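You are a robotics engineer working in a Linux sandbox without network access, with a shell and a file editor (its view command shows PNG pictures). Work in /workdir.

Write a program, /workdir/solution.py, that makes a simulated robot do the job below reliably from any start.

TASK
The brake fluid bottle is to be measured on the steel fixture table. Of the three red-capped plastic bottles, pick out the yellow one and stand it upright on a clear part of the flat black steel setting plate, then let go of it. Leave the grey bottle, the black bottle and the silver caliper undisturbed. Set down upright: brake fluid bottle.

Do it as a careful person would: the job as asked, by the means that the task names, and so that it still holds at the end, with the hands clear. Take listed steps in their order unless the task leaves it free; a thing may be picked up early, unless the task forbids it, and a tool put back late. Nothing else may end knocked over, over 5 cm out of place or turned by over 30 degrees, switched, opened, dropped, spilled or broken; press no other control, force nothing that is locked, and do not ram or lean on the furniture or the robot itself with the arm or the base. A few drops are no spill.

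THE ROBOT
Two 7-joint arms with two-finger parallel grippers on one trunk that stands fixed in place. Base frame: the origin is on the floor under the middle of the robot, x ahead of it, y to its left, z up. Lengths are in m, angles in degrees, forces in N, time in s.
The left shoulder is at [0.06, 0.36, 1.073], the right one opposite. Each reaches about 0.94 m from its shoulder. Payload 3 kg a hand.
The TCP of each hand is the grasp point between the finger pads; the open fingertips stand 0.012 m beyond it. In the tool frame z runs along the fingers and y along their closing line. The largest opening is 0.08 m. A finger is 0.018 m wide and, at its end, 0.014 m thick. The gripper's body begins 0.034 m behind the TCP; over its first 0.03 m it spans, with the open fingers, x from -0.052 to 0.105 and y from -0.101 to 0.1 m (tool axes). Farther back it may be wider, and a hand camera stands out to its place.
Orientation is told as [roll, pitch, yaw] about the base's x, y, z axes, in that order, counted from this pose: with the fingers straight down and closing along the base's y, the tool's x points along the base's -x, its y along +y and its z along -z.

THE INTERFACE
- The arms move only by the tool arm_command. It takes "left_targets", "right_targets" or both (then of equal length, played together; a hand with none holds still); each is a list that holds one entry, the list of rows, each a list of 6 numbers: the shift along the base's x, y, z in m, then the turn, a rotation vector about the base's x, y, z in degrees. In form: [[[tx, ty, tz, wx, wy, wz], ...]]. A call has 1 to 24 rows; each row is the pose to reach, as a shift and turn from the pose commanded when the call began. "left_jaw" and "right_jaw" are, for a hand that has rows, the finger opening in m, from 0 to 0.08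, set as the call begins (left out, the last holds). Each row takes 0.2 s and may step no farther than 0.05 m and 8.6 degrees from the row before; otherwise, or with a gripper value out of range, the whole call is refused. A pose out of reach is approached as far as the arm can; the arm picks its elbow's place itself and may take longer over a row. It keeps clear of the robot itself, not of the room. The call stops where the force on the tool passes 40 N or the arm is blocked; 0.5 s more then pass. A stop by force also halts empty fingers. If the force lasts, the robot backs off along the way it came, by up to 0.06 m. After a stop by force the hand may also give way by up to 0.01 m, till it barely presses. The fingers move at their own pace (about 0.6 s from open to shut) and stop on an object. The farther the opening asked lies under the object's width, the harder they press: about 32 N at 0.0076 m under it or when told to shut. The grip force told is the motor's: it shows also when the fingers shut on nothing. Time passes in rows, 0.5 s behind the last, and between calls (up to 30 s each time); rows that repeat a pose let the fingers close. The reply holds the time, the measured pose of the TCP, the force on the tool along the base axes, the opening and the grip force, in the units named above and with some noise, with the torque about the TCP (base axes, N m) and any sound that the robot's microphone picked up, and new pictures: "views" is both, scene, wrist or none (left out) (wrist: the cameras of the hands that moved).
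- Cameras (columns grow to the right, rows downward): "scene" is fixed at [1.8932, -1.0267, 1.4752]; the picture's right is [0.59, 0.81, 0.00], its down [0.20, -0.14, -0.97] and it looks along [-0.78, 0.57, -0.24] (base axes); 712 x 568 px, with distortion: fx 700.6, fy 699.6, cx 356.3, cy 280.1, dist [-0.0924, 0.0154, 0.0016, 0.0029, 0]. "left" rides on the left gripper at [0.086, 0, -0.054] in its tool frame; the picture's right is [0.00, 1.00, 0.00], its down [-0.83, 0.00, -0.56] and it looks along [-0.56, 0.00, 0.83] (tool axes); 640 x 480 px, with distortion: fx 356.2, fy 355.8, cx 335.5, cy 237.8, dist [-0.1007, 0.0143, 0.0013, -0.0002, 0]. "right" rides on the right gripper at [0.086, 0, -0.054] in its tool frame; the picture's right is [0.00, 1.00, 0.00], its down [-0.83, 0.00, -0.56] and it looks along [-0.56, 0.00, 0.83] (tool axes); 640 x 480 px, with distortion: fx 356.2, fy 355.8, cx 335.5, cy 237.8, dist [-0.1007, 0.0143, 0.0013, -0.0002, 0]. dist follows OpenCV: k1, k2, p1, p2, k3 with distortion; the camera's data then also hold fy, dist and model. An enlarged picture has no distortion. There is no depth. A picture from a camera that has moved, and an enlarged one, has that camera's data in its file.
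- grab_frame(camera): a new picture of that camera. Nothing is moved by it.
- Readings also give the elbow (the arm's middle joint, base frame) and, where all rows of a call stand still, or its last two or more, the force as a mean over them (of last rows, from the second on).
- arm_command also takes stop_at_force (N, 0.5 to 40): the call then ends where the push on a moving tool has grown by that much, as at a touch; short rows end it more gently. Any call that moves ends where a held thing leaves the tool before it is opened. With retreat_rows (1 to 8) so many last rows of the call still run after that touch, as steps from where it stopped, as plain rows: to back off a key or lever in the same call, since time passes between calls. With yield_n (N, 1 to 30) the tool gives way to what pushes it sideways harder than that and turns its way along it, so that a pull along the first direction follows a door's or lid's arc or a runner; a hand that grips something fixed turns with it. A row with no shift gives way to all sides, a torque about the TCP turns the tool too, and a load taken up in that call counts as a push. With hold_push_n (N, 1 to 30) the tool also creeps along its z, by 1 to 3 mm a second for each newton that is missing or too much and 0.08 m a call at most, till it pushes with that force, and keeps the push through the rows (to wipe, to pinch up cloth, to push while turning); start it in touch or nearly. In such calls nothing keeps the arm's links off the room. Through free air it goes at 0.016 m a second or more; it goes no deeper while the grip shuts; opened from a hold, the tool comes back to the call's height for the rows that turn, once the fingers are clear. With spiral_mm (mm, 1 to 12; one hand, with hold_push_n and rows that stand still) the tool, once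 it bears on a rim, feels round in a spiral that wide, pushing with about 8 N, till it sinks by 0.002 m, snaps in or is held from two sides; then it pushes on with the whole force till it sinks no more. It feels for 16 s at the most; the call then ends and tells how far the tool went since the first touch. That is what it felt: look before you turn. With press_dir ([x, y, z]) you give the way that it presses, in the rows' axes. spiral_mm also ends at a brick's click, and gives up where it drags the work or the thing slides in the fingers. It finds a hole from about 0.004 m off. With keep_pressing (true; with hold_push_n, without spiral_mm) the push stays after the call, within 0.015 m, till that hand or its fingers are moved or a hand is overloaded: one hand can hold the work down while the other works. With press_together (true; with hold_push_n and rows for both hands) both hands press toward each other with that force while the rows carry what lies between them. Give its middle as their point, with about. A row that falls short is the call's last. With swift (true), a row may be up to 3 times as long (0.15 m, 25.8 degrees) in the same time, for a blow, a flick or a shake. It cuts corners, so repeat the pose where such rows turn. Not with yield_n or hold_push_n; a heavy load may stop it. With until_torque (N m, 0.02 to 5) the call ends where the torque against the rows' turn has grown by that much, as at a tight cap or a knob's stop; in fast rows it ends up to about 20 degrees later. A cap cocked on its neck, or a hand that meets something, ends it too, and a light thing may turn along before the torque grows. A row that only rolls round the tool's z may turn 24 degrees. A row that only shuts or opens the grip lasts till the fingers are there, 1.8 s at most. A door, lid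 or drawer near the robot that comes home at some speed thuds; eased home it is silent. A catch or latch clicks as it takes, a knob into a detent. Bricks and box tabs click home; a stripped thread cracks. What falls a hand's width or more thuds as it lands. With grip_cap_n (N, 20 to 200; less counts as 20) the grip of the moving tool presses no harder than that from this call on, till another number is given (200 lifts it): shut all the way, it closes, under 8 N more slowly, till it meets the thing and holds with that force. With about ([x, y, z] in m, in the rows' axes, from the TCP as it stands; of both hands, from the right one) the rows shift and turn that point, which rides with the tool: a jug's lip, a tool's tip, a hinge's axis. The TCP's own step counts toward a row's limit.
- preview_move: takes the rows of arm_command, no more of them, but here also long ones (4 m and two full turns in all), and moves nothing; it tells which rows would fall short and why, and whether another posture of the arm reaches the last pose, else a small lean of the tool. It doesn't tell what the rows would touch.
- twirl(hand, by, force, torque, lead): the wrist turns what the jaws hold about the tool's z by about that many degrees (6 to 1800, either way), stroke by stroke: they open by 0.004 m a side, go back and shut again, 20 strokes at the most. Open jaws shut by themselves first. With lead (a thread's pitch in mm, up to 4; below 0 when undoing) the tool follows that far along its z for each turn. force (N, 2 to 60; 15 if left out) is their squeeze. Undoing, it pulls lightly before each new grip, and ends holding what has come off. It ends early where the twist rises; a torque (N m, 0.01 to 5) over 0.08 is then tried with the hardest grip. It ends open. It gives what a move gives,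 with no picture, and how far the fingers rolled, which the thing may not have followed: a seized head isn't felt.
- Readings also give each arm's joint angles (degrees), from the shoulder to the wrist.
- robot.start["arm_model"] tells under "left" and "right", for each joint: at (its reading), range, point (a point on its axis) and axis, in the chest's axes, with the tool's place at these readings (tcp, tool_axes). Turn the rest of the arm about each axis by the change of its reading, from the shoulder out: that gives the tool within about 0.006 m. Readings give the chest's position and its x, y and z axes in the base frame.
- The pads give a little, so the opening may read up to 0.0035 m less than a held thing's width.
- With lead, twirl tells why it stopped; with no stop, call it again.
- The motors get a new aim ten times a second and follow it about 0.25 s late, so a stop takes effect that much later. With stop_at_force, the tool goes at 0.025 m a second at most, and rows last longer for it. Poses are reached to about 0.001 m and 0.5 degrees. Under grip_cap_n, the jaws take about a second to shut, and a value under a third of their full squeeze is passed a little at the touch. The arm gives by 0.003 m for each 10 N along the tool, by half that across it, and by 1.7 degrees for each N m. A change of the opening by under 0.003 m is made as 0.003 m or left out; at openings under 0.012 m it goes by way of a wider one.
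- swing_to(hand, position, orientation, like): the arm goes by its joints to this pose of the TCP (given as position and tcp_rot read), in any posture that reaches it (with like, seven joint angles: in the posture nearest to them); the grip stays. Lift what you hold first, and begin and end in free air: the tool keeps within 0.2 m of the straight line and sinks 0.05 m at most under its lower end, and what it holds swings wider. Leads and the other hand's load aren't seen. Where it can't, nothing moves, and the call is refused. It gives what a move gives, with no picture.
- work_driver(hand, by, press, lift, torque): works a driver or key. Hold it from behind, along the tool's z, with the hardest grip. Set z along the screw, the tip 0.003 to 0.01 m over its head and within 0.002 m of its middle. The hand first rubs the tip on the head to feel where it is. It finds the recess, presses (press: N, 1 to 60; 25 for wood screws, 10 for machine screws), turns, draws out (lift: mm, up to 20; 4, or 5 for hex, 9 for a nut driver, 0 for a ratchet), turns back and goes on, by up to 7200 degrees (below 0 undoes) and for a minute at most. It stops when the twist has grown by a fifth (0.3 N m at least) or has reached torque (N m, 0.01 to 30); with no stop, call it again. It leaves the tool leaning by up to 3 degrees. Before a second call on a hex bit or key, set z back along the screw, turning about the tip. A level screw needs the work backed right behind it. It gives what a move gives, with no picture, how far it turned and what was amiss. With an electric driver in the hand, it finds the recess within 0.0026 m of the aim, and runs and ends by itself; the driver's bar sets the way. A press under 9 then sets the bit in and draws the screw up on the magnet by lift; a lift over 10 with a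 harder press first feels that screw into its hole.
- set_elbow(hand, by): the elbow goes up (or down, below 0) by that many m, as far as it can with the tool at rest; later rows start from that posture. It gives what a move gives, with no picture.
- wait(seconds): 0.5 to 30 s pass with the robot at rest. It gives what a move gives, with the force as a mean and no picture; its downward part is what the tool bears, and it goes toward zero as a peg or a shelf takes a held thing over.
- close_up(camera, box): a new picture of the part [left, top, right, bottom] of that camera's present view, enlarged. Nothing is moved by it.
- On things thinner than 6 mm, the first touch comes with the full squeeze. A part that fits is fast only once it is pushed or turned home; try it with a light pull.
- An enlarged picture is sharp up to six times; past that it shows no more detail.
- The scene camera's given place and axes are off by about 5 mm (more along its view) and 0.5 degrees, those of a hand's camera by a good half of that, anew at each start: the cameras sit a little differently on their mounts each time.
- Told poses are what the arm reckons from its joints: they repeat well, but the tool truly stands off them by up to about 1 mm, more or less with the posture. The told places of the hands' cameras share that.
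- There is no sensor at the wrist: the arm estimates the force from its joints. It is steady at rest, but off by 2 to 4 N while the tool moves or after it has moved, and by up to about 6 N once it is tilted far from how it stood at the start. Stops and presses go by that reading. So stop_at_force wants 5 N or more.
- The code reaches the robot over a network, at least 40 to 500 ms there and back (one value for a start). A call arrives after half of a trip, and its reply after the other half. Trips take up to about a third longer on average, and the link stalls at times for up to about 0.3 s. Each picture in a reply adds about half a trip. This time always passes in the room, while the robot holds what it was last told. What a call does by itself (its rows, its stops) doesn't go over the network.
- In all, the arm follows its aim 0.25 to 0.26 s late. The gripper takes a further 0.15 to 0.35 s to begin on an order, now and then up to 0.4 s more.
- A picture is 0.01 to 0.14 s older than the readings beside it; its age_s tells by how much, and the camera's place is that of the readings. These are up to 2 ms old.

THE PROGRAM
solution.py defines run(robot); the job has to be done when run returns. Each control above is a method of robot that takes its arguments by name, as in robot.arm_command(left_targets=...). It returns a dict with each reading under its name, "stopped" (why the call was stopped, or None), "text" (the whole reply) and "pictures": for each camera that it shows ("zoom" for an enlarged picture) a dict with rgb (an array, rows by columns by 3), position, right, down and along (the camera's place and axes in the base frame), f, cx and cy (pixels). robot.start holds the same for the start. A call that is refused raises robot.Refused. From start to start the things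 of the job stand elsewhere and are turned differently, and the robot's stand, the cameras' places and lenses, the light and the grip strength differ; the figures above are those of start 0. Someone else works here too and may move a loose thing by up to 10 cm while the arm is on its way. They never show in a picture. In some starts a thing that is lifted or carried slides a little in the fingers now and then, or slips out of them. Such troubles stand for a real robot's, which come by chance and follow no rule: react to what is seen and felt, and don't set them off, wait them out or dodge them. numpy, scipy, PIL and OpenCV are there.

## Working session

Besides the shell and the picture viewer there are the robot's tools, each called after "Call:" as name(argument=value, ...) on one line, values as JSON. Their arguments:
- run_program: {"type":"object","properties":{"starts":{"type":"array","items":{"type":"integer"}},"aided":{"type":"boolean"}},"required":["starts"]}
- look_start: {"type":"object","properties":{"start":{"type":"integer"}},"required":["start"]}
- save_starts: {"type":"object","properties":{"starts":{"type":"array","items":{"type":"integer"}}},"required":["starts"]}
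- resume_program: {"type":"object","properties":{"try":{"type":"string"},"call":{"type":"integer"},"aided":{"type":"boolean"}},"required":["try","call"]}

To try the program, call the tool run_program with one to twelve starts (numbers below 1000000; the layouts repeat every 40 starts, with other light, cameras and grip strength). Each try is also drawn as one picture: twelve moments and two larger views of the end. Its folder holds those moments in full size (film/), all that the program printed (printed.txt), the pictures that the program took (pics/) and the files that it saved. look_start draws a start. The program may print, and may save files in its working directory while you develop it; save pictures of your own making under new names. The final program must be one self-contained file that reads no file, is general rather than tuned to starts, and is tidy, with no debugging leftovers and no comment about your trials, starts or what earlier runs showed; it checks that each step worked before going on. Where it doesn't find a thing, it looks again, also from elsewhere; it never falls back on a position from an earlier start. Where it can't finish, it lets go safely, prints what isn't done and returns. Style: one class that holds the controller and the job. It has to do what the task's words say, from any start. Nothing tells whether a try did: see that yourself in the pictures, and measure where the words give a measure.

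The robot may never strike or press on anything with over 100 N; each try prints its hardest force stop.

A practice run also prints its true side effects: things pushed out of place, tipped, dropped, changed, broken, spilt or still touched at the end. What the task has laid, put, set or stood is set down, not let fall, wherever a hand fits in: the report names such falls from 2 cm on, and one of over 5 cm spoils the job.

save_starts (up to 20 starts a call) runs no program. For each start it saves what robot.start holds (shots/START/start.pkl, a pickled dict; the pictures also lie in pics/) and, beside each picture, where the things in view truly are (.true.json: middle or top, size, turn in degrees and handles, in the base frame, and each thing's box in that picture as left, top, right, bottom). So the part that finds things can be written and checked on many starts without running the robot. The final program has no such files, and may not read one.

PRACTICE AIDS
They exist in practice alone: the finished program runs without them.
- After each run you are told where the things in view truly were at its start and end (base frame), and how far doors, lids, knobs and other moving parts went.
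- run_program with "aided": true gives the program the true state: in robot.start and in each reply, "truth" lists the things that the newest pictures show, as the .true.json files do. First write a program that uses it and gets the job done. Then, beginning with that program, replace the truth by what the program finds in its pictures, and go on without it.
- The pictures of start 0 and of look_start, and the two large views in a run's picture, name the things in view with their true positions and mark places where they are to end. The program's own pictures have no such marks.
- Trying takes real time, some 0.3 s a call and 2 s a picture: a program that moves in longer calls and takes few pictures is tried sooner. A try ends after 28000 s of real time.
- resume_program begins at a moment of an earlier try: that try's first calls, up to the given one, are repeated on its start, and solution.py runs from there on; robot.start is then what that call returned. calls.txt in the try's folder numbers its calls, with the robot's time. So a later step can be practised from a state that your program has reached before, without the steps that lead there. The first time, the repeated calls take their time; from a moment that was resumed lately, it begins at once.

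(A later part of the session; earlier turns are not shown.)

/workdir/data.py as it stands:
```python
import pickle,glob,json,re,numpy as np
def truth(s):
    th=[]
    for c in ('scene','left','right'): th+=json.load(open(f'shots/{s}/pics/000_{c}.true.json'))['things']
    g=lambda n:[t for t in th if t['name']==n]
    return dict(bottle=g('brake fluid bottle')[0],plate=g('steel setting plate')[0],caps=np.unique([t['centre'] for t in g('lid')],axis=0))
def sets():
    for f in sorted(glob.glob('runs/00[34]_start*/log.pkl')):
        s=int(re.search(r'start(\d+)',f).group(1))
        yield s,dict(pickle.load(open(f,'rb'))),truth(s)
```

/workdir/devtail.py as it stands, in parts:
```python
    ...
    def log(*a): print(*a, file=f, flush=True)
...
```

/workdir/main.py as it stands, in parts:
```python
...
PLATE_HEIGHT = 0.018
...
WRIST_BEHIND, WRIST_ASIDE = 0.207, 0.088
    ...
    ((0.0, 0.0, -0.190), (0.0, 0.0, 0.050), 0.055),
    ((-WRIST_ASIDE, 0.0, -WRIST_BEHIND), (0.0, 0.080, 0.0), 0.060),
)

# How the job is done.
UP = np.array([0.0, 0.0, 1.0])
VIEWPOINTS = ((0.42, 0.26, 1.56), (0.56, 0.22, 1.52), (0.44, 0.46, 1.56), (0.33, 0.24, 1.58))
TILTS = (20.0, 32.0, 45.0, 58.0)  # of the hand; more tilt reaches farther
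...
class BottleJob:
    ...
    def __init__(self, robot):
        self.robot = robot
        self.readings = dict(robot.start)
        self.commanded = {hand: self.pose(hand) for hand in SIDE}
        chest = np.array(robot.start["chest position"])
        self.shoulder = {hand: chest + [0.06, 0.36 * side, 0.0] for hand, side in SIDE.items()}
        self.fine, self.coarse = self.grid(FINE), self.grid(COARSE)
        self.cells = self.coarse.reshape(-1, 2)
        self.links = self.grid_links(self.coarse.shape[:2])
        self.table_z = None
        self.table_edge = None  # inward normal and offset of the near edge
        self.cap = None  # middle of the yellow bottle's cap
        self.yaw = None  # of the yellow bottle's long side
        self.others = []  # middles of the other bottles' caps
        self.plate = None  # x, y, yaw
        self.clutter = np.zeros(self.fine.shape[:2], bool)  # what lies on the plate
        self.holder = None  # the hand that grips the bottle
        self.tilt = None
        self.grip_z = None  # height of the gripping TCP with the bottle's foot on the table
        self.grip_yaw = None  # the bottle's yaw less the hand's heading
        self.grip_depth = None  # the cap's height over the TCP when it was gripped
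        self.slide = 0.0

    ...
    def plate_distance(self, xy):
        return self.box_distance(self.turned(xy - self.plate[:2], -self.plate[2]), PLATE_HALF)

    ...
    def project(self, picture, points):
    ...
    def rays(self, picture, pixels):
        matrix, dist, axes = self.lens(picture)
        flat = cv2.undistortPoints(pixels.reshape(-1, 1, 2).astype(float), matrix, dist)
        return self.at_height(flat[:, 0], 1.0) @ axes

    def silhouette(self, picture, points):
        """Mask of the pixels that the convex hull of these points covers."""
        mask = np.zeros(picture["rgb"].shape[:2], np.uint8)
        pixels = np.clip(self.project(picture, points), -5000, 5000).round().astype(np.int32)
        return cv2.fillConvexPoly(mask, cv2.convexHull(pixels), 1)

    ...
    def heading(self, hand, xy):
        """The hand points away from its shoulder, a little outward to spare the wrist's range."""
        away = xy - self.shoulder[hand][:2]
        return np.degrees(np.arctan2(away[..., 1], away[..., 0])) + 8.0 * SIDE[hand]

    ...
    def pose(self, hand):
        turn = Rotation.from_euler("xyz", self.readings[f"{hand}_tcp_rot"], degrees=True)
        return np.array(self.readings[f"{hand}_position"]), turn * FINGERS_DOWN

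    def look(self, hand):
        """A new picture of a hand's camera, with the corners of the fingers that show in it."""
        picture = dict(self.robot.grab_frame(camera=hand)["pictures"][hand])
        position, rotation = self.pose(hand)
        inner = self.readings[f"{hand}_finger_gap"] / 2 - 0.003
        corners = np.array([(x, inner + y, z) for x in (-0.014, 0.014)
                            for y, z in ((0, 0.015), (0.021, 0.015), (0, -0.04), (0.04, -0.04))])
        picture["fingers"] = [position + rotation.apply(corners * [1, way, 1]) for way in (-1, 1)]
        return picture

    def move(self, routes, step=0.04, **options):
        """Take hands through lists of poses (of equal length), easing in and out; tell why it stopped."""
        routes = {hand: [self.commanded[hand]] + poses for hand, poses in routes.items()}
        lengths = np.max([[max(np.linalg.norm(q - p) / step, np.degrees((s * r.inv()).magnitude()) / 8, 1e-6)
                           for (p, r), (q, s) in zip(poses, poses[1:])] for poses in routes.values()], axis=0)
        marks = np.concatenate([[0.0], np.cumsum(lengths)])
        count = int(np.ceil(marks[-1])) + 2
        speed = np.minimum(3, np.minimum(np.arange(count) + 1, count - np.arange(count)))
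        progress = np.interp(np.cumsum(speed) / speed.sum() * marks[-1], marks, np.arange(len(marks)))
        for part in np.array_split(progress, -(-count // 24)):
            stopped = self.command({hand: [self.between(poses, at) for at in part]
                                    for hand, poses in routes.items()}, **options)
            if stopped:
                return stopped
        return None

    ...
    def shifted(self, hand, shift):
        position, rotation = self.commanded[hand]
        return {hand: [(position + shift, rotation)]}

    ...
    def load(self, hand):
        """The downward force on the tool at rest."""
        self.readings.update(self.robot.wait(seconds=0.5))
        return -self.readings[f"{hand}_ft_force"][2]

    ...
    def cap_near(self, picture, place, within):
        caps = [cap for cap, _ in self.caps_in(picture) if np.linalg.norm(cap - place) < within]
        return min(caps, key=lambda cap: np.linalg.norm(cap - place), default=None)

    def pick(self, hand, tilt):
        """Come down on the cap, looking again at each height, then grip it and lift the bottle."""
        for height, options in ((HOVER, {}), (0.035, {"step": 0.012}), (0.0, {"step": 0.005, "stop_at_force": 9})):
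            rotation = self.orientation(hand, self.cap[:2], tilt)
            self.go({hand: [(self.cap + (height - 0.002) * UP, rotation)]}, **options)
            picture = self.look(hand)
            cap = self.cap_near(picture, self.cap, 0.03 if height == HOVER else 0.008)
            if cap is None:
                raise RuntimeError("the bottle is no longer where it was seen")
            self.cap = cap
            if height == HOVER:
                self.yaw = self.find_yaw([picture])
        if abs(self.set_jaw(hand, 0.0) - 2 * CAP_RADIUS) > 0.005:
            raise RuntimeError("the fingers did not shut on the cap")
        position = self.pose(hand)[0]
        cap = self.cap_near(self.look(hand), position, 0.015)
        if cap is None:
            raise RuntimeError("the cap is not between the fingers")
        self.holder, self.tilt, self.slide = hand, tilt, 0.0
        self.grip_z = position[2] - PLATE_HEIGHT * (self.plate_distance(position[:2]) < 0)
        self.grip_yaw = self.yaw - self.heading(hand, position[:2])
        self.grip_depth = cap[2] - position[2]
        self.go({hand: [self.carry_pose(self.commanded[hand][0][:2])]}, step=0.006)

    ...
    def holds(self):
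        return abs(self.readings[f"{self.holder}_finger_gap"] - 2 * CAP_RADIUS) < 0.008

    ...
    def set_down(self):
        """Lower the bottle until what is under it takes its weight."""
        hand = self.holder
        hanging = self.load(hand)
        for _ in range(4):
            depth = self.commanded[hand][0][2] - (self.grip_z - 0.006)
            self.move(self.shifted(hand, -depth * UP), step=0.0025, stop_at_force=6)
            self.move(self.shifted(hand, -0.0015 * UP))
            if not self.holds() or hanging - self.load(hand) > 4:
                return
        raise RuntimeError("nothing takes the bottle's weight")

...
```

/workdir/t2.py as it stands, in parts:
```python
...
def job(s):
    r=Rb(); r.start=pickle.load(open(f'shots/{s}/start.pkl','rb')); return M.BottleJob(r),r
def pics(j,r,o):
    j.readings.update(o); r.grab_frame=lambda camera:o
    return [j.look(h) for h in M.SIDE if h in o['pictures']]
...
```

Call:
run_program(starts=[40,41,42,43,44,45], aided=true)

```text
start 40: the program ran to its end; ended at 70 s after 41 calls; force stops 0; side effects: none; picture: runs/005_start40/film.png
truly, at the start (base frame, m): brake fluid bottle middle [0.631, 0.34, 1.011], turned 45.0 degrees; steel setting plate middle [0.659, -0.323, 0.909], turned -4.0 degrees; lid middle [0.591, 0.1, 1.115], turned 0.0 degrees; lid middle [0.591, -0.04, 1.115], turned 0.0 degrees; lid middle [0.631, 0.34, 1.115], turned 45.0 degrees; motor oil bottle middle [0.591, -0.04, 1.011], turned 0.0 degrees; motor oil bottle middle [0.591, 0.1, 1.011], turned 0.0 degrees; caliper slide middle [0.643, -0.389, 0.923], slid to 0.0 (shut 0.0, open 0.14); vernier caliper middle [0.745, -0.342, 0.92], turned 29.0 degrees
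truly, at the end (base frame, m): brake fluid bottle middle [0.65, -0.25, 1.029], turned -1.0 degrees; steel setting plate middle [0.659, -0.323, 0.909], turned -4.0 degrees
truly, parts that move: caliper slide slides from 0 (shut) to 140 (open) mm: 0 at the start, 0 to 0 on the way, 0 at the end
Done: the brake fluid bottle stands upright on a clear part of the plate.

start 41: the program ran to its end; ended at 109 s after 63 calls; force stops 0; side effects: none; picture: runs/005_start41/film.png
truly, at the start (base frame, m): brake fluid bottle middle [0.894, 0.177, 1.011], turned -163.0 degrees; steel setting plate middle [0.767, -0.504, 0.909], turned -4.0 degrees; lid middle [0.7, -0.222, 1.115], turned 0.0 degrees; lid middle [0.894, 0.177, 1.115], turned -163.0 degrees; motor oil bottle middle [0.7, -0.222, 1.011], turned 0.0 degrees; lid middle [0.7, -0.082, 1.115], turned 0.0 degrees; motor oil bottle middle [0.7, -0.082, 1.011], turned 0.0 degrees; caliper slide middle [0.751, -0.57, 0.923], slid to 0.0 (shut 0.0, open 0.14); vernier caliper middle [0.853, -0.523, 0.92], turned 29.0 degrees
truly, at the end (base frame, m): brake fluid bottle middle [0.764, -0.421, 1.029], turned 156.0 degrees; steel setting plate middle [0.767, -0.504, 0.909], turned -4.0 degrees
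truly, parts that move: caliper slide slides from 0 (shut) to 140 (open) mm: 0 at the start, 0 to 0 on the way, 0 at the end; fixture power switch turns from 0 (shut) to 90 (open) degrees: 0 at the start, 0 to 0 on the way, 0 at the end; arbor press lever turns from 0 (shut) to 85 (open) degrees: -0 at the start, -0 to -0 on the way, -0 at the end
Done: the brake fluid bottle stands upright on a clear part of the plate.

start 42: the program ran to its end; ended at 66 s after 38 calls; force stops 0; side effects: none; picture: runs/005_start42/film.png
truly, at the start (base frame, m): brake fluid bottle middle [0.744, 0.37, 1.011], turned 55.0 degrees; steel setting plate middle [0.767, -0.235, 0.909], turned -4.0 degrees; lid middle [0.7, 0.188, 1.115], turned 0.0 degrees; lid middle [0.744, 0.37, 1.115], turned 54.0 degrees; lid middle [0.7, 0.048, 1.115], turned 0.0 degrees; motor oil bottle middle [0.7, 0.188, 1.011], turned 0.0 degrees; motor oil bottle middle [0.7, 0.048, 1.011], turned 0.0 degrees; caliper slide middle [0.751, -0.301, 0.923], slid to 0.0 (shut 0.0, open 0.14); vernier caliper middle [0.853, -0.254, 0.92], turned 29.0 degrees
truly, at the end (base frame, m): brake fluid bottle middle [0.766, -0.171, 1.029], turned 20.0 degrees; steel setting plate middle [0.767, -0.235, 0.909], turned -4.0 degrees
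truly, parts that move: caliper slide slides from 0 (shut) to 140 (open) mm: 0 at the start, 0 to 0 on the way, 0 at the end; fixture power switch turns from 0 (shut) to 90 (open) degrees: 0 at the start, 0 to 0 on the way, 0 at the end
Done: the brake fluid bottle stands upright on a clear part of the plate.

start 43: the program ran to its end; ended at 70 s after 38 calls; force stops 0; side effects: none; picture: runs/005_start43/film.png
truly, at the start (base frame, m): brake fluid bottle middle [0.805, 0.285, 1.011], turned -16.0 degrees; steel setting plate middle [0.655, -0.273, 0.909], turned -4.0 degrees; lid middle [0.588, 0.15, 1.115], turned 0.0 degrees; lid middle [0.588, 0.01, 1.115], turned 0.0 degrees; motor oil bottle middle [0.588, 0.15, 1.011], turned 0.0 degrees; motor oil bottle middle [0.588, 0.01, 1.011], turned 0.0 degrees; lid middle [0.805, 0.285, 1.115], turned -16.0 degrees; caliper slide middle [0.639, -0.339, 0.923], slid to 0.0 (shut 0.0, open 0.14); vernier caliper middle [0.741, -0.292, 0.92], turned 29.0 degrees
truly, at the end (base frame, m): brake fluid bottle middle [0.628, -0.212, 1.029], turned -58.0 degrees; steel setting plate middle [0.655, -0.273, 0.909], turned -4.0 degrees
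truly, parts that move: caliper slide slides from 0 (shut) to 140 (open) mm: 0 at the start, 0 to 0 on the way, 0 at the end
Done: the brake fluid bottle stands upright on a clear part of the plate.

start 44: the program ran to its end; ended at 78 s after 41 calls; force stops 0; side effects: none; picture: runs/005_start44/film.png
truly, at the start (base frame, m): brake fluid bottle middle [0.56, 0.44, 1.011], turned 56.0 degrees; steel setting plate middle [0.636, -0.273, 0.909], turned -4.0 degrees; lid middle [0.56, 0.44, 1.115], turned 56.0 degrees; lid middle [0.569, 0.01, 1.115], turned 0.0 degrees; lid middle [0.569, 0.15, 1.115], turned 0.0 degrees; motor oil bottle middle [0.569, 0.01, 1.011], turned 0.0 degrees; motor oil bottle middle [0.569, 0.15, 1.011], turned 0.0 degrees; vernier caliper middle [0.722, -0.292, 0.92], turned 29.0 degrees; caliper slide middle [0.62, -0.339, 0.923], slid to 0.0 (shut 0.0, open 0.14)
truly, at the end (base frame, m): brake fluid bottle middle [0.628, -0.198, 1.029], turned 3.0 degrees; steel setting plate middle [0.636, -0.273, 0.909], turned -4.0 degrees
truly, parts that move: caliper slide slides from 0 (shut) to 140 (open) mm: 0 at the start, 0 to 0 on the way, 0 at the end
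Done: the brake fluid bottle stands upright on a clear part of the plate.

start 45: the program ran to its end; ended at 244 s after 183 calls; force stops 0; side effects: motor oil/cap is still touched; picture: runs/005_start45/film.png
truly, at the start (base frame, m): brake fluid bottle middle [0.52, 0.031, 1.011], turned -85.0 degrees; steel setting plate middle [0.717, -0.414, 0.909], turned -4.0 degrees; lid middle [0.52, 0.031, 1.115], turned -85.0 degrees; lid middle [0.65, 0.009, 1.115], turned 0.0 degrees; lid middle [0.65, -0.131, 1.115], turned 0.0 degrees; motor oil bottle middle [0.65, 0.009, 1.011], turned 0.0 degrees; motor oil bottle middle [0.65, -0.131, 1.011], turned 0.0 degrees; caliper slide middle [0.701, -0.48, 0.923], slid to 0.0 (shut 0.0, open 0.14); vernier caliper middle [0.803, -0.433, 0.92], turned 29.0 degrees
truly, at the end (base frame, m): brake fluid bottle middle [0.7, -0.361, 1.03], turned -136.0 degrees; steel setting plate middle [0.717, -0.414, 0.909], turned -4.0 degrees; lid middle [0.701, -0.361, 1.134], turned -136.0 degrees; lid middle [0.65, -0.131, 1.115], turned 0.0 degrees; vernier caliper middle [0.803, -0.433, 0.92], turned 29.0 degrees; caliper slide middle [0.701, -0.48, 0.923], slid to 0.0 (shut 0.0, open 0.14); motor oil bottle middle [0.65, -0.131, 1.011], turned 0.0 degrees; lid middle [0.65, 0.009, 1.115], turned 0.0 degrees; motor oil bottle middle [0.65, 0.009, 1.011], turned 0.0 degrees
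truly, parts that move: caliper slide slides from 0 (shut) to 140 (open) mm: 0 at the start, 0 to 0 on the way, 0 at the end
Starting over: nothing takes the bottle's weight
Starting over: nothing takes the bottle's weight
Starting over: nothing takes the bottle's weight
Starting over: nothing takes the bottle's weight
Starting over: nothing takes the bottle's weight
Starting over: nothing takes the bottle's weight
Starting over: nothing takes the bottle's weight
Starting over: nothing takes the bottle's weight
Starting over: nothing takes the bottle's weight
Starting over: nothing takes the bottle's weight
Starting over: nothing takes the bottle's weight
The hands are not clear: nothing takes the bottle's weight
Not done: the brake fluid bottle is not known to stand on the plate (nothing takes the bottle's weight).
```

```bash
cd /workdir; head -36 runs/005_start45/log.txt | cut -c1-260; grep -h wait runs/005_start4[0-4]/log.txt | tr '\n' ';'
```

```text
   mv l 4.0 16 [0.4549, 0.1235, 1.4419] [37, -22, -2, 93, -7, 86, -70] F [1.1, -1.1, -2.7] g 0.0799 0.0  
   mv r 4.0 16 [0.4676, -0.3481, 1.4338] [11, -31, -4, 102, -9, 86, -72] F [0.5, -2.0, -0.7] g 0.0799 0.0  
   mv l 7.7 15 [0.4205, 0.2599, 1.5596] [50, -44, -12, 104, -35, 70, -153] F [3.8, 1.7, -3.8] g 0.0799 0.0  
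   mv r 7.7 15 [0.4204, -0.2604, 1.5601] [39, -43, -8, 105, -27, 66, -158] F [-0.9, -1.2, -0.5] g 0.0799 0.1  
survey cap [0.519, 0.036, 1.115] 87.0 slide 0.0 plate [0.721, -0.412, -3.511] oth [[0.649, 0.014], [0.651, -0.127]] clut 933 tab 0.9 0.441 2 ([0.52, 0.031, 1.011], -85.0, 0, 0.9)
 plan right 20.0 [0.7, -0.36] 
   mv r 14.7 15 [0.5189, 0.0359, 1.1738] [54, -3, -12, 113, -5, 50, -169] F [0.9, -1.9, 0.8] g 0.0799 0.1  
   mv r 16.4 4 [0.5171, 0.0331, 1.1564] [54, -3, -12, 116, -5, 48, -169] F [-0.4, -0.5, -0.4] g 0.0799 0.1  
   mv r 19.1 9 [0.5174, 0.0331, 1.1222] [53, -2, -12, 120, -5, 43, -168] F [-0.4, 0.1, 1.4] g 0.0799 0.1  
   mv r 21.6 5 [0.5177, 0.0326, 1.1218] [53, -2, -12, 120, -5, 43, -168] F [-0.4, -2.0, 1.2] g 0.0389 26.3  
   mv r 23.4 5 [0.5177, 0.0333, 1.1372] [53, -3, -12, 118, -5, 45, -169] F [1.0, -0.7, -10.7] g 0.0389 25.7  
pick cap [0.518, 0.033, 1.125] 90.0 slide 0.0 plate [0.721, -0.412, -3.511] oth [[0.649, 0.014], [0.651, -0.127]] clut 933 ([0.519, 0.032, 1.012], -85.0, 0, 0.9)
check_carry cap [0.517, 0.033, 1.139] 90.05 slide -0.0 plate [0.721, -0.412, -3.511] oth [[0.649, 0.014], [0.651, -0.127]] clut 933 ([0.519, 0.031, 1.027], -86.0, 0, 0.915)
 plan right 20.0 [0.7, -0.36] {'stop_soon': np.False_}
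   mv r 28.4 10 [0.5097, -0.0903, 1.1369] [47, -17, -14, 133, -10, 44, -164] F [-0.1, 0.6, -10.7] g 0.0389 26.1  
check_carry cap [0.51, -0.09, 1.139] 80.326 slide 0.0 plate [0.721, -0.412, -3.511] oth [[0.649, 0.014], [0.651, -0.127]] clut 933 ([0.511, -0.092, 1.027], -96.0, 1, 0.914)
 plan right 20.0 [0.7, -0.36] {'stop_soon': np.False_}
   mv r 33.6 11 [0.5116, -0.22, 1.1376] [38, -27, -18, 141, -16, 46, -160] F [1.1, 0.8, -9.0] g 0.0389 26.0  
check_carry cap [0.512, -0.22, 1.139] 66.591 slide 0.001 plate [0.721, -0.412, -3.511] oth [[0.649, 0.014], [0.651, -0.127]] clut 933 ([0.512, -0.221, 1.027], -111.0, 1, 0.915)
 plan right 20.0 [0.7, -0.36] {'stop_soon': np.False_}
   mv r 38.8 11 [0.5807, -0.31, 1.1566] [33, -19, -25, 130, -15, 48, -161] F [1.4, -0.7, -10.8] g 0.0389 25.9  
check_carry cap [0.58, -0.31, 1.158] 54.851 slide 0.001 plate [0.721, -0.412, -3.511] oth [[0.649, 0.014], [0.651, -0.127]] clut 880 ([0.581, -0.31, 1.046], -123.0, 1, 0.934)
 plan right 20.0 [0.7, -0.36] {'stop_soon': np.False_}
   mv r 44.0 11 [0.7003, -0.36, 1.1566] [31, 4, -31, 108, -2, 49, -171] F [-0.7, 0.4, -8.0] g 0.0389 25.7  
check_carry cap [0.7, -0.36, 1.158] 49.368 slide 0.0 plate [0.721, -0.412, -3.511] oth [[0.649, 0.014], [0.651, -0.127]] clut 842 ([0.7, -0.361, 1.046], -129.0, 1, 0.934)
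 plan right 20.0 [0.7, -0.36] {'stop_soon': np.False_}
   wait -6.4 -8.1
   mv r 50.3 19 [0.7002, -0.3605, 1.1402] [31, 4, -31, 110, -1, 47, -171] F [-0.5, -0.3, -10.2] g 0.0389 26.3 stopped in row 11 (right hand): the force on the tool changed by as much as was asked; the commanded pose now lies on the row's line, as far along as 
   mv r 51.5 3 [0.6998, -0.3603, 1.14] [31, 4, -31, 110, -1, 46, -171] F [-1.0, -0.6, -6.0] g 0.0389 26.0  
   wait -6.6 -5.8
   mv r 54.0 12 [0.6998, -0.3605, 1.1399] [30, 4, -31, 110, -1, 46, -171] F [-0.9, -1.2, -8.4] g 0.0389 26.0 stopped in row 4 (right hand): the force on the tool changed by as much as was asked; the commanded pose now lies on the row's line, as far along as t 
   mv r 55.3 3 [0.7001, -0.3601, 1.1403] [30, 4, -30, 110, -1, 46, -171] F [-1.3, -2.5, -5.6] g 0.0389 26.0  
   wait -7.1 -5.2
   mv r 57.8 12 [0.6999, -0.3605, 1.1402] [30, 4, -30, 110, -1, 46, -171] F [-1.1, -2.3, -9.0] g 0.0389 25.9 stopped in row 4 (right hand): the force on the tool changed by as much as was asked; the commanded pose now lies on the row's line, as far along as t 
   mv r 59.0 3 [0.6997, -0.3603, 1.1402] [30, 4, -30, 110, -1, 46, -171] F [-0.8, -2.5, -4.8] g 0.0389 25.9  
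   wait -6.8 -4.3
   wait -11.7 1.6;   wait -4.7 2.1;   wait -7.5 1.4;   wait -2.4 0.5;   wait 0.6 -8.2;   wait 0.8 -2.1;   wait -9.7 1.7;   wait -3.9 1.6;   wait -10.5 1.6;   wait -3.6 1.5;   wait -8.9 0.4;   wait -1.5 0.6;
```

```bash
cd /workdir; grep -h '^pick' runs/005_start*/log.txt | sed 's/slide.*clut//' ; python3 - <<'E'
import pickle,numpy as np,cv2
ims=[]
for s in (40,43,45):
    L=pickle.load(open(f'runs/005_start{s}/looks.pkl','rb'))
    row=[]
    for h in('left','right'):
        im=[p['rgb'] for hh,p,_,_ in L if hh==h][0]
        row.append(cv2.resize(np.hstack([im[320:460,90:230],im[320:460,440:580]]),None,fx=2.6,fy=2.6,interpolation=cv2.INTER_CUBIC))
    ims.append(np.hstack(row))
cv2.imwrite('pics/b.png',np.vstack(ims)[...,::-1])
E
```

```text
pick cap [0.632, 0.34, 1.114] 45.0  1113 ([0.631, 0.34, 1.012], 45.0, 0, 0.9)
pick cap [0.893, 0.181, 1.113] 18.0  884 ([0.894, 0.179, 1.012], -163.0, 1, 0.9)
pick cap [0.786, 0.078, 1.117] 12.0  871 ([0.79, 0.078, 1.012], -169.0, 1, 0.9)
pick cap [0.745, 0.372, 1.111] 54.0  1076 ([0.744, 0.371, 1.012], 55.0, 0, 0.9)
pick cap [0.807, 0.287, 1.119] 165.0  1194 ([0.805, 0.285, 1.012], -16.0, 0, 0.9)
pick cap [0.56, 0.439, 1.116] 51.0  1130 ([0.56, 0.439, 1.012], 56.0, 0, 0.9)
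pick cap [0.518, 0.033, 1.125] 90.0  933 ([0.519, 0.032, 1.012], -85.0, 0, 0.9)
```

View /workdir/pics/b.png

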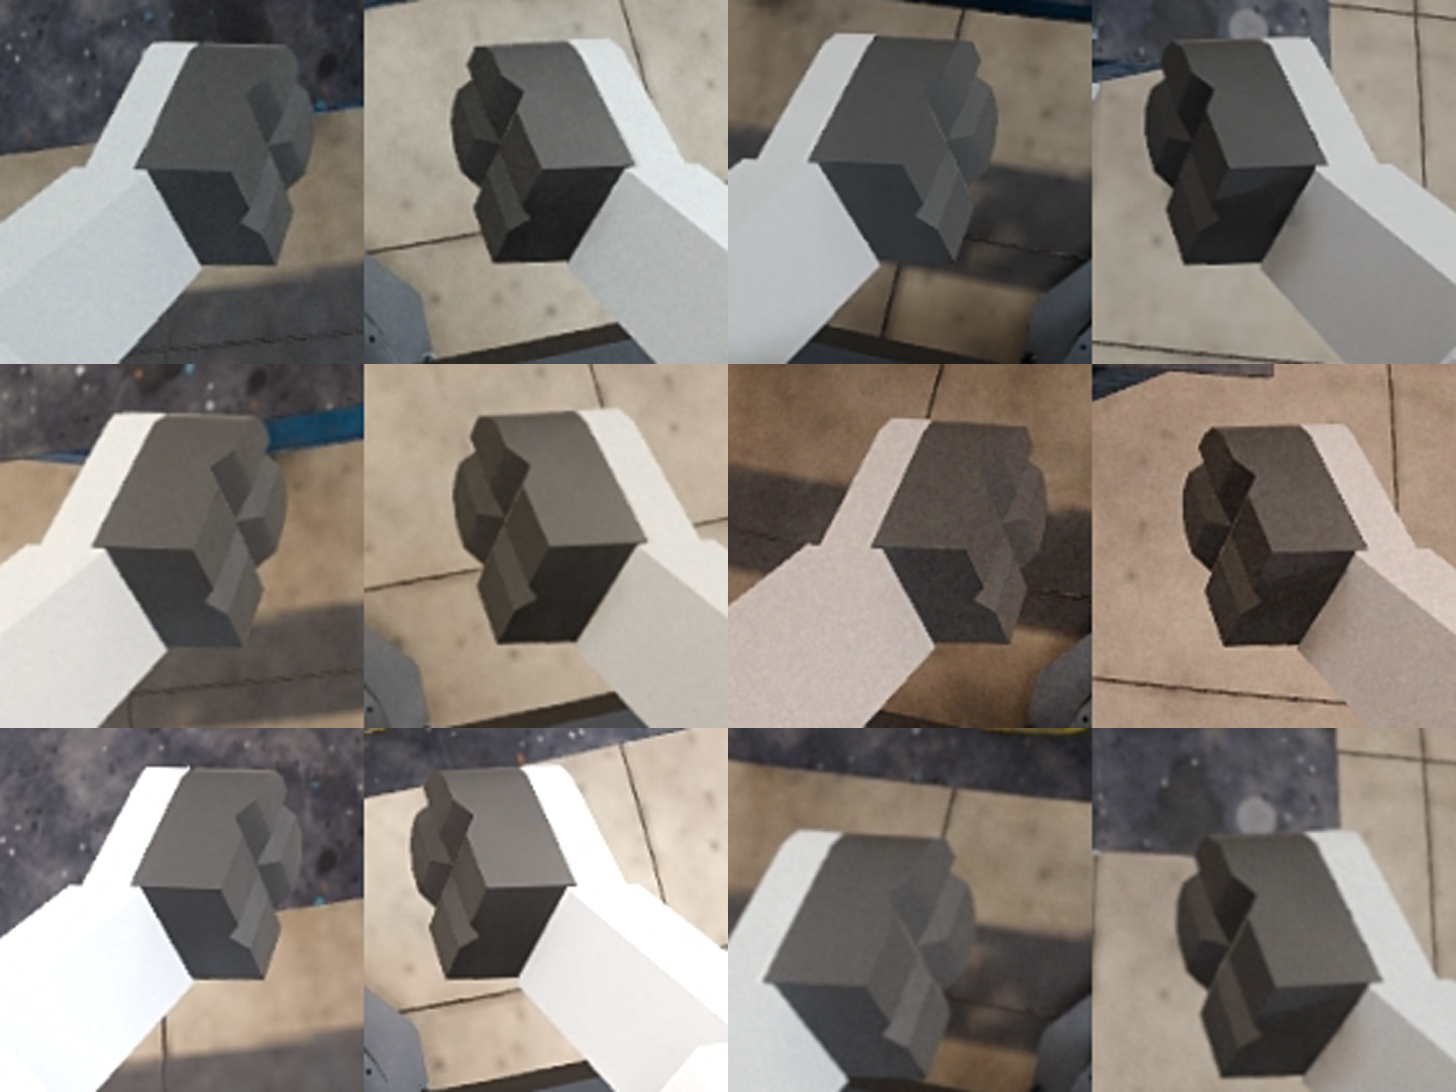

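```bash
cd /workdir; cat > t3.py <<'E'
from t2 import *
from scipy import ndimage
from scipy.optimize import minimize
np.set_printoptions(precision=1,suppress=True,linewidth=200)
D=[]
for s in range(20):
    j,r=job(s)
    for h in M.SIDE:
        p=r.start['pictures'][h]; D.append((s,h,p,j.pose(h),cv2.GaussianBlur(np.log(p['rgb'].mean(2)+12),(0,0),1.0)))
_,_,p,(pos,rot),_=D[0]
ry=rot.inv().apply(j.rays(p,np.array([[158,345],[139,383],[143.5,391],[160.5,422.]]))); e=rot.inv().apply(p['position']-pos)
G=np.array([e+ry[i]*(0.009-e[0])/ry[i,0] for i in(0,1)]+[e+ry[i]*(-0.0085-e[2])/ry[i,2] for i in(2,3)]); G[:,1]=-G[:,1]-0.04; print(G*1e3)
def score(d,G,sh):
    _,_,p,(pos,rot),g=d
    pts=np.vstack([np.linspace(G[0],G[1],8),np.linspace(G[2],G[3],8)])+[0,0.04,0]; tot=0
    for way in(-1,1):
        uv=j.project(p,pos+rot.apply(pts*[1,way,1])-rot.apply(sh)[...,None,:])
        a,b=(ndimage.map_coordinates(g,[uv[...,1],uv[...,0]+k*way*2.0],order=1,mode='nearest') for k in(1,-1))
        tot=tot+np.tanh(a-b).mean(-1)/2
    return tot
cube=np.mgrid[-10:11,-10:11,-10:11].reshape(3,-1).T
def fit(d,G):
    sh=np.zeros(3)
    for st in(0.0012,0.0002):
        c=sh+cube*st; sc=score(d,G,c); sh=c[sc.argmax()]
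    return sh,sc.max()
for it in range(3):
    F=[fit(d,G) for d in D]; S=np.array([f[0] for f in F]); print('mean',S.mean(0)*1e3,'sd',S.std(0)*1e3,'score',np.percentile([f[1] for f in F],[0,10,50])*100)
    m=S.mean(0)*[1,0,1]; G=G-m; S-=m
    free=np.array([[0,1,0],[0,1,0],[0,1,0],[0,1,0]],bool)
    def f(v):
        H=G.copy(); H[free]+=v*1e-3; return -np.mean([score(d,H,s) for d,s in zip(D,S)])
    v=minimize(f,np.zeros(4),method='Powell',options=dict(maxfev=150),bounds=[(-.6,.6)]*4).x; G[free]+=v*1e-3; print(np.round(G,4).tolist())
Fd={(d[0],d[1]):fit(d,G) for d in D if d[1]=='left'}
E0=[];E1=[]
for s,L,T in sets():
    j,r=job(s); p=pics(j,r,L['pre'])[0]; tc=np.r_[T['bottle']['centre'][:2],1.115]; c=j.cap_near(p,tc,0.03)
    sh,sc=fit((0,0,p,j.pose('left'),cv2.GaussianBlur(np.log(p['rgb'].mean(2)+12),(0,0),1.0)),G)
    E0.append(c-tc);E1.append(c-tc+j.pose('left')[1].apply(sh)); print(s,E0[-1]*1e3,E1[-1]*1e3,(sh-Fd[s,'left'][0])*1e3,round(sc,2))
print(np.mean(E0,0)*1e3,np.std(E0,0)*1e3,np.mean(E1,0)*1e3,np.std(E1,0)*1e3)
E
python3 t3.py
```

```text
[[ 9.  10.1  8.3]
 [ 9.  10.3 -3.7]
 [13.2  5.6 -8.5]
 [-0.8  5.9 -8.5]]
mean [1.1 0.5 0.2] sd [3.  1.6 2.8] score [46.4 65.2 69.8]
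[[0.0079, 0.0102, 0.0081], [0.0079, 0.0102, -0.0039], [0.0121, 0.0058, -0.0087], [-0.0019, 0.0058, -0.0087]]
mean [ 0.2  0.6 -0.1] sd [2.7 1.7 2.4] score [62.5 66.3 70.6]
[[0.0077, 0.0102, 0.0082], [0.0077, 0.0102, -0.0038], [0.0119, 0.0058, -0.0086], [-0.0021, 0.0058, -0.0086]]
mean [-0.2  0.5  0.1] sd [3.1 1.6 2.8] score [45.6 65.8 70.1]
[[0.0079, 0.0102, 0.0081], [0.0079, 0.0102, -0.0039], [0.0121, 0.0058, -0.0087], [-0.002, 0.0058, -0.0087]]
1 [0.1 1.6 0.5] [-0.7  0.5 -2.3] [-0.4  0.2  0. ] 0.56
3 [ 0.7 -0.   0.9] [ 0.1  0.1 -2. ] [ 0.  -0.2 -0.2] 0.58
5 [ 3.8  0.8 -4.5] [ 0.1  0.7 -2.6] [-0.4  0.2 -0.4] 0.73
9 [ 2.9 -3.3  3.1] [-0.1  0.1 -2.7] [-0.2  0.6  0.2] 0.59
0 [-1.2  2.1 -7.5] [-0.1  0.4 -2.6] [0.4 0.2 0. ] 0.64
10 [4.2 2.2 0.3] [-0.1  1.1 -2.5] [ 0.   0.8 -0.2] 0.63
12 [1.4 0.6 2.5] [-0.8  0.1 -1.4] [0.  0.2 0.2] 0.62
13 [ 0.5  1.6 -6. ] [-0.6  1.  -2.9] [0.  0.4 0.2] 0.58
14 [ 0.2 -0.2 -7.4] [-0.1  0.4 -1.7] [0.  0.2 0.2] 0.64
15 [-0.9  2.6 -3. ] [ 0.6 -1.3 -1.8] [0.2 0.  0. ] 0.72
16 [2.3 1.8 0.9] [-0.6  0.5 -2.2] [ 0.   0.2 -0.4] 0.72
18 [ 0.9  2.6 -0.4] [ 0.2  1.2 -1.8] [0.6 0.4 0.6] 0.66
2 [-0.5 -0.4 -2.6] [-0.3  0.2 -2.6] [ 0.2  0.  -0.2] 0.67
4 [ 0.3  0.5 -2.6] [-0.3 -0.4 -2.5] [0.2 0.2 0.2] 0.7
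7 [ 2.4  1.6 -6.1] [ -0.    5.3 -12.8] [-8.8 -5.8  5.8] 0.39
8 [-3.8  3.8  4.4] [-0.6 -0.1 -0.7] [ 0.2 -0.2 -0.4] 0.69
[ 0.8  1.1 -1.7] [2.  1.6 3.7] [-0.2  0.6 -2.8] [0.4 1.3 2.6]
```

```bash
cd /workdir; python3 - <<'E'
s=open('main.py').read()
s=s.replace('''    ((-WRIST_ASIDE, 0.0, -WRIST_BEHIND), (0.0, 0.080, 0.0), 0.060),
)
''','''    ((-WRIST_ASIDE, 0.0, -WRIST_BEHIND), (0.0, 0.080, 0.0), 0.060),
)
# Where the hand camera sees a dark pad meet its white finger (tool frame, fingers shut).
PAD_BORDER = np.vstack([np.linspace((0.0079, 0.0102, 0.0081), (0.0079, 0.0102, -0.0039), 8),
                        np.linspace((0.0121, 0.0058, -0.0087), (-0.002, 0.0058, -0.0087), 8)])
''')
s=s.replace('''        self.table_z = None
''','''        self.mount_error = {}  # of each hand's camera, in the tool frame
        self.table_z = None
''')
s=s.replace('''    def silhouette(self, picture, points):''','''    def measure_mount(self, hand, picture):
        """Find how far the camera is off its told place, by where it shows the finger pads."""
        position, rotation = self.pose(hand)
        light = cv2.GaussianBlur(np.log(picture["rgb"].mean(axis=2) + 12), (0, 0), 1.0)
        border = PAD_BORDER + [0, self.readings[f"{hand}_finger_gap"] / 2, 0]
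        error = np.zeros(3)
        for step, aside in ((0.0012, 5.0), (0.0003, 2.0)):
            errors = error + np.mgrid[-10:11, -10:11, -10:11].reshape(3, -1).T * step
            contrast = np.zeros(len(errors))
            for way in (-1, 1):
                points = position + rotation.apply(border * [1, way, 1]) - rotation.apply(errors)[:, None]
                u, v = np.moveaxis(self.project(picture, points), -1, 0)
                finger, pad = (ndimage.map_coordinates(light, [v, u + k * way * aside], order=1) for k in (1, -1))
                contrast += np.tanh(finger - pad).mean(axis=1) / 2
            error = errors[np.argmax(contrast)]
        if contrast.max() > 0.48:
            self.mount_error[hand] = error

    def look(self, hand):
        """A new picture of a hand's camera, with its true place and the corners of the fingers."""
        picture = dict(self.robot.grab_frame(camera=hand)["pictures"][hand])
        position, rotation = self.pose(hand)
        if hand not in self.mount_error and hand != self.holder:
            self.measure_mount(hand, picture)
        picture["position"] = picture["position"] + rotation.apply(self.mount_error.get(hand, np.zeros(3)))
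        inner = self.readings[f"{hand}_finger_gap"] / 2 - 0.003
        corners = np.array([(x, inner + y, z) for x in (-0.014, 0.014)
                            for y, z in ((0, 0.015), (0.021, 0.015), (0, -0.04), (0.04, -0.04))])
        picture["fingers"] = [position + rotation.apply(corners * [1, way, 1]) for way in (-1, 1)]
        return picture

    def silhouette(self, picture, points):''')
a=s.index('''    def look(self, hand):
        """A new picture of a hand's camera, with the corners'''); b=s.index("    def move(self")
s=s[:a]+s[b:]
s=s.replace('''        position = self.pose(hand)[0]
        cap = self.cap_near(self.look(hand), position, 0.015)
        if cap is None:
            raise RuntimeError("the cap is not between the fingers")
        self.holder, self.tilt, self.slide = hand, tilt, 0.0
        self.grip_z = position[2] - PLATE_HEIGHT * (self.plate_distance(position[:2]) < 0)
        self.grip_yaw = self.yaw - self.heading(hand, position[:2])
''','''        position = self.pose(hand)[0]
        self.holder, self.tilt, self.slide = hand, tilt, 0.0
        self.grip_z = position[2] - PLATE_HEIGHT * (self.plate_distance(position[:2]) < 0)
        self.grip_yaw = self.yaw - self.heading(hand, position[:2])
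        cap = self.cap_near(self.look(hand), position, 0.015)
        if cap is None:
            raise RuntimeError("the cap is not between the fingers")
''')
s=s.replace('''            self.move(self.shifted(hand, -0.0015 * UP))
            if not self.holds() or hanging - self.load(hand) > 4:
                return
''','''            touch = self.pose(hand)[0][2]
            self.move(self.shifted(hand, -0.003 * UP))
            relief = hanging - self.load(hand)
            if not self.holds() or relief > 5 or touch - self.pose(hand)[0][2] < 0.001:
                return
''')
open('main.py','w').write(s)
E
cat > t4.py <<'E'
from t2 import *
import glob
np.set_printoptions(precision=1,suppress=True,linewidth=200)
for f in sorted(glob.glob('runs/005_start*/looks.pkl')):
    j,r=job(0); out=[]; n=0
    for h,p,rd,tr in pickle.load(open(f,'rb')):
        j.readings.update(rd); r.grab_frame=lambda camera:{'pictures':{h:p}}; q=j.look(h)
        if rd[h+'_position'][2]<1.3 and n<5:
            tc=np.r_[tr[0][:2],tr[3]+0.215]; c=j.cap_near(q,tc,0.03); out.append(None if c is None else (c-tc)*1e3); n+=1
    print(f[9:16],*[v*1e3 for v in j.mount_error.values()],'|',*out)
E
python3 t4.py
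```

```text
start40 [-1.2 -0.9 -0.9] [-1.8  2.4  0.3] | [-0.2  0.3 -2. ] [-0.4  0.3 -1.4] [-0.2  0.3 -1.4] [ 0.1 -0.2 -1.4] [-0.4 -0.2 -1.5]
start41 [ 2.1  3.6 -0.9] [0.9 3.  3.6] | [-0.7  0.8 -1. ] [-0.4  0.7 -0.5] [-0.5  0.5 -0. ] [-1.3  1.8 -0.1] [-1.3  2.1 -0.1]
start42 [ 0.6  1.2 -3.9] [-1.2  1.2  0.6] | [-1.1  0.4 -2.2] [-1.   0.3 -1.9] [-0.6  0.1 -1.2] [-0.6  0.3 -1.1] [-1.6  0.7 -1.2]
start43 [-4.5  1.2  2.1] [ 1.8 -2.4  0.3] | [-0.7  0.7 -0.3] [-0.8  0.5 -0.7] [-0.2  0.3 -0.1] [-0.3  0.7 -0.5] [-0.7  0.4 -0.8]
start44 [-0.3 -1.2  1.5] [ 0.6 -2.7  2.4] | [-0.9 -0.5 -2.7] [-0.4 -0.3 -2. ] [ 0.2  0.1 -0.6] [ 0.7  0.3 -0.8] [ 0.8 -0.2 -0.9]
start45 [ 2.4  2.4 -3.6] [-2.4  2.7  9.3] | [-0.4  0.1 -1. ] [-0.6 -0.  -0.6] [-0.1  0.2  0. ] [-0.6  0.4 -0.6] [-1.   1.2 -0.2]
```

```bash
cd /workdir; sed -i 's/(height - 0.002) \* UP/(height - 0.003) * UP/' main.py; cat main.py devtail.py > solution.py
```

```text
(no output)
```

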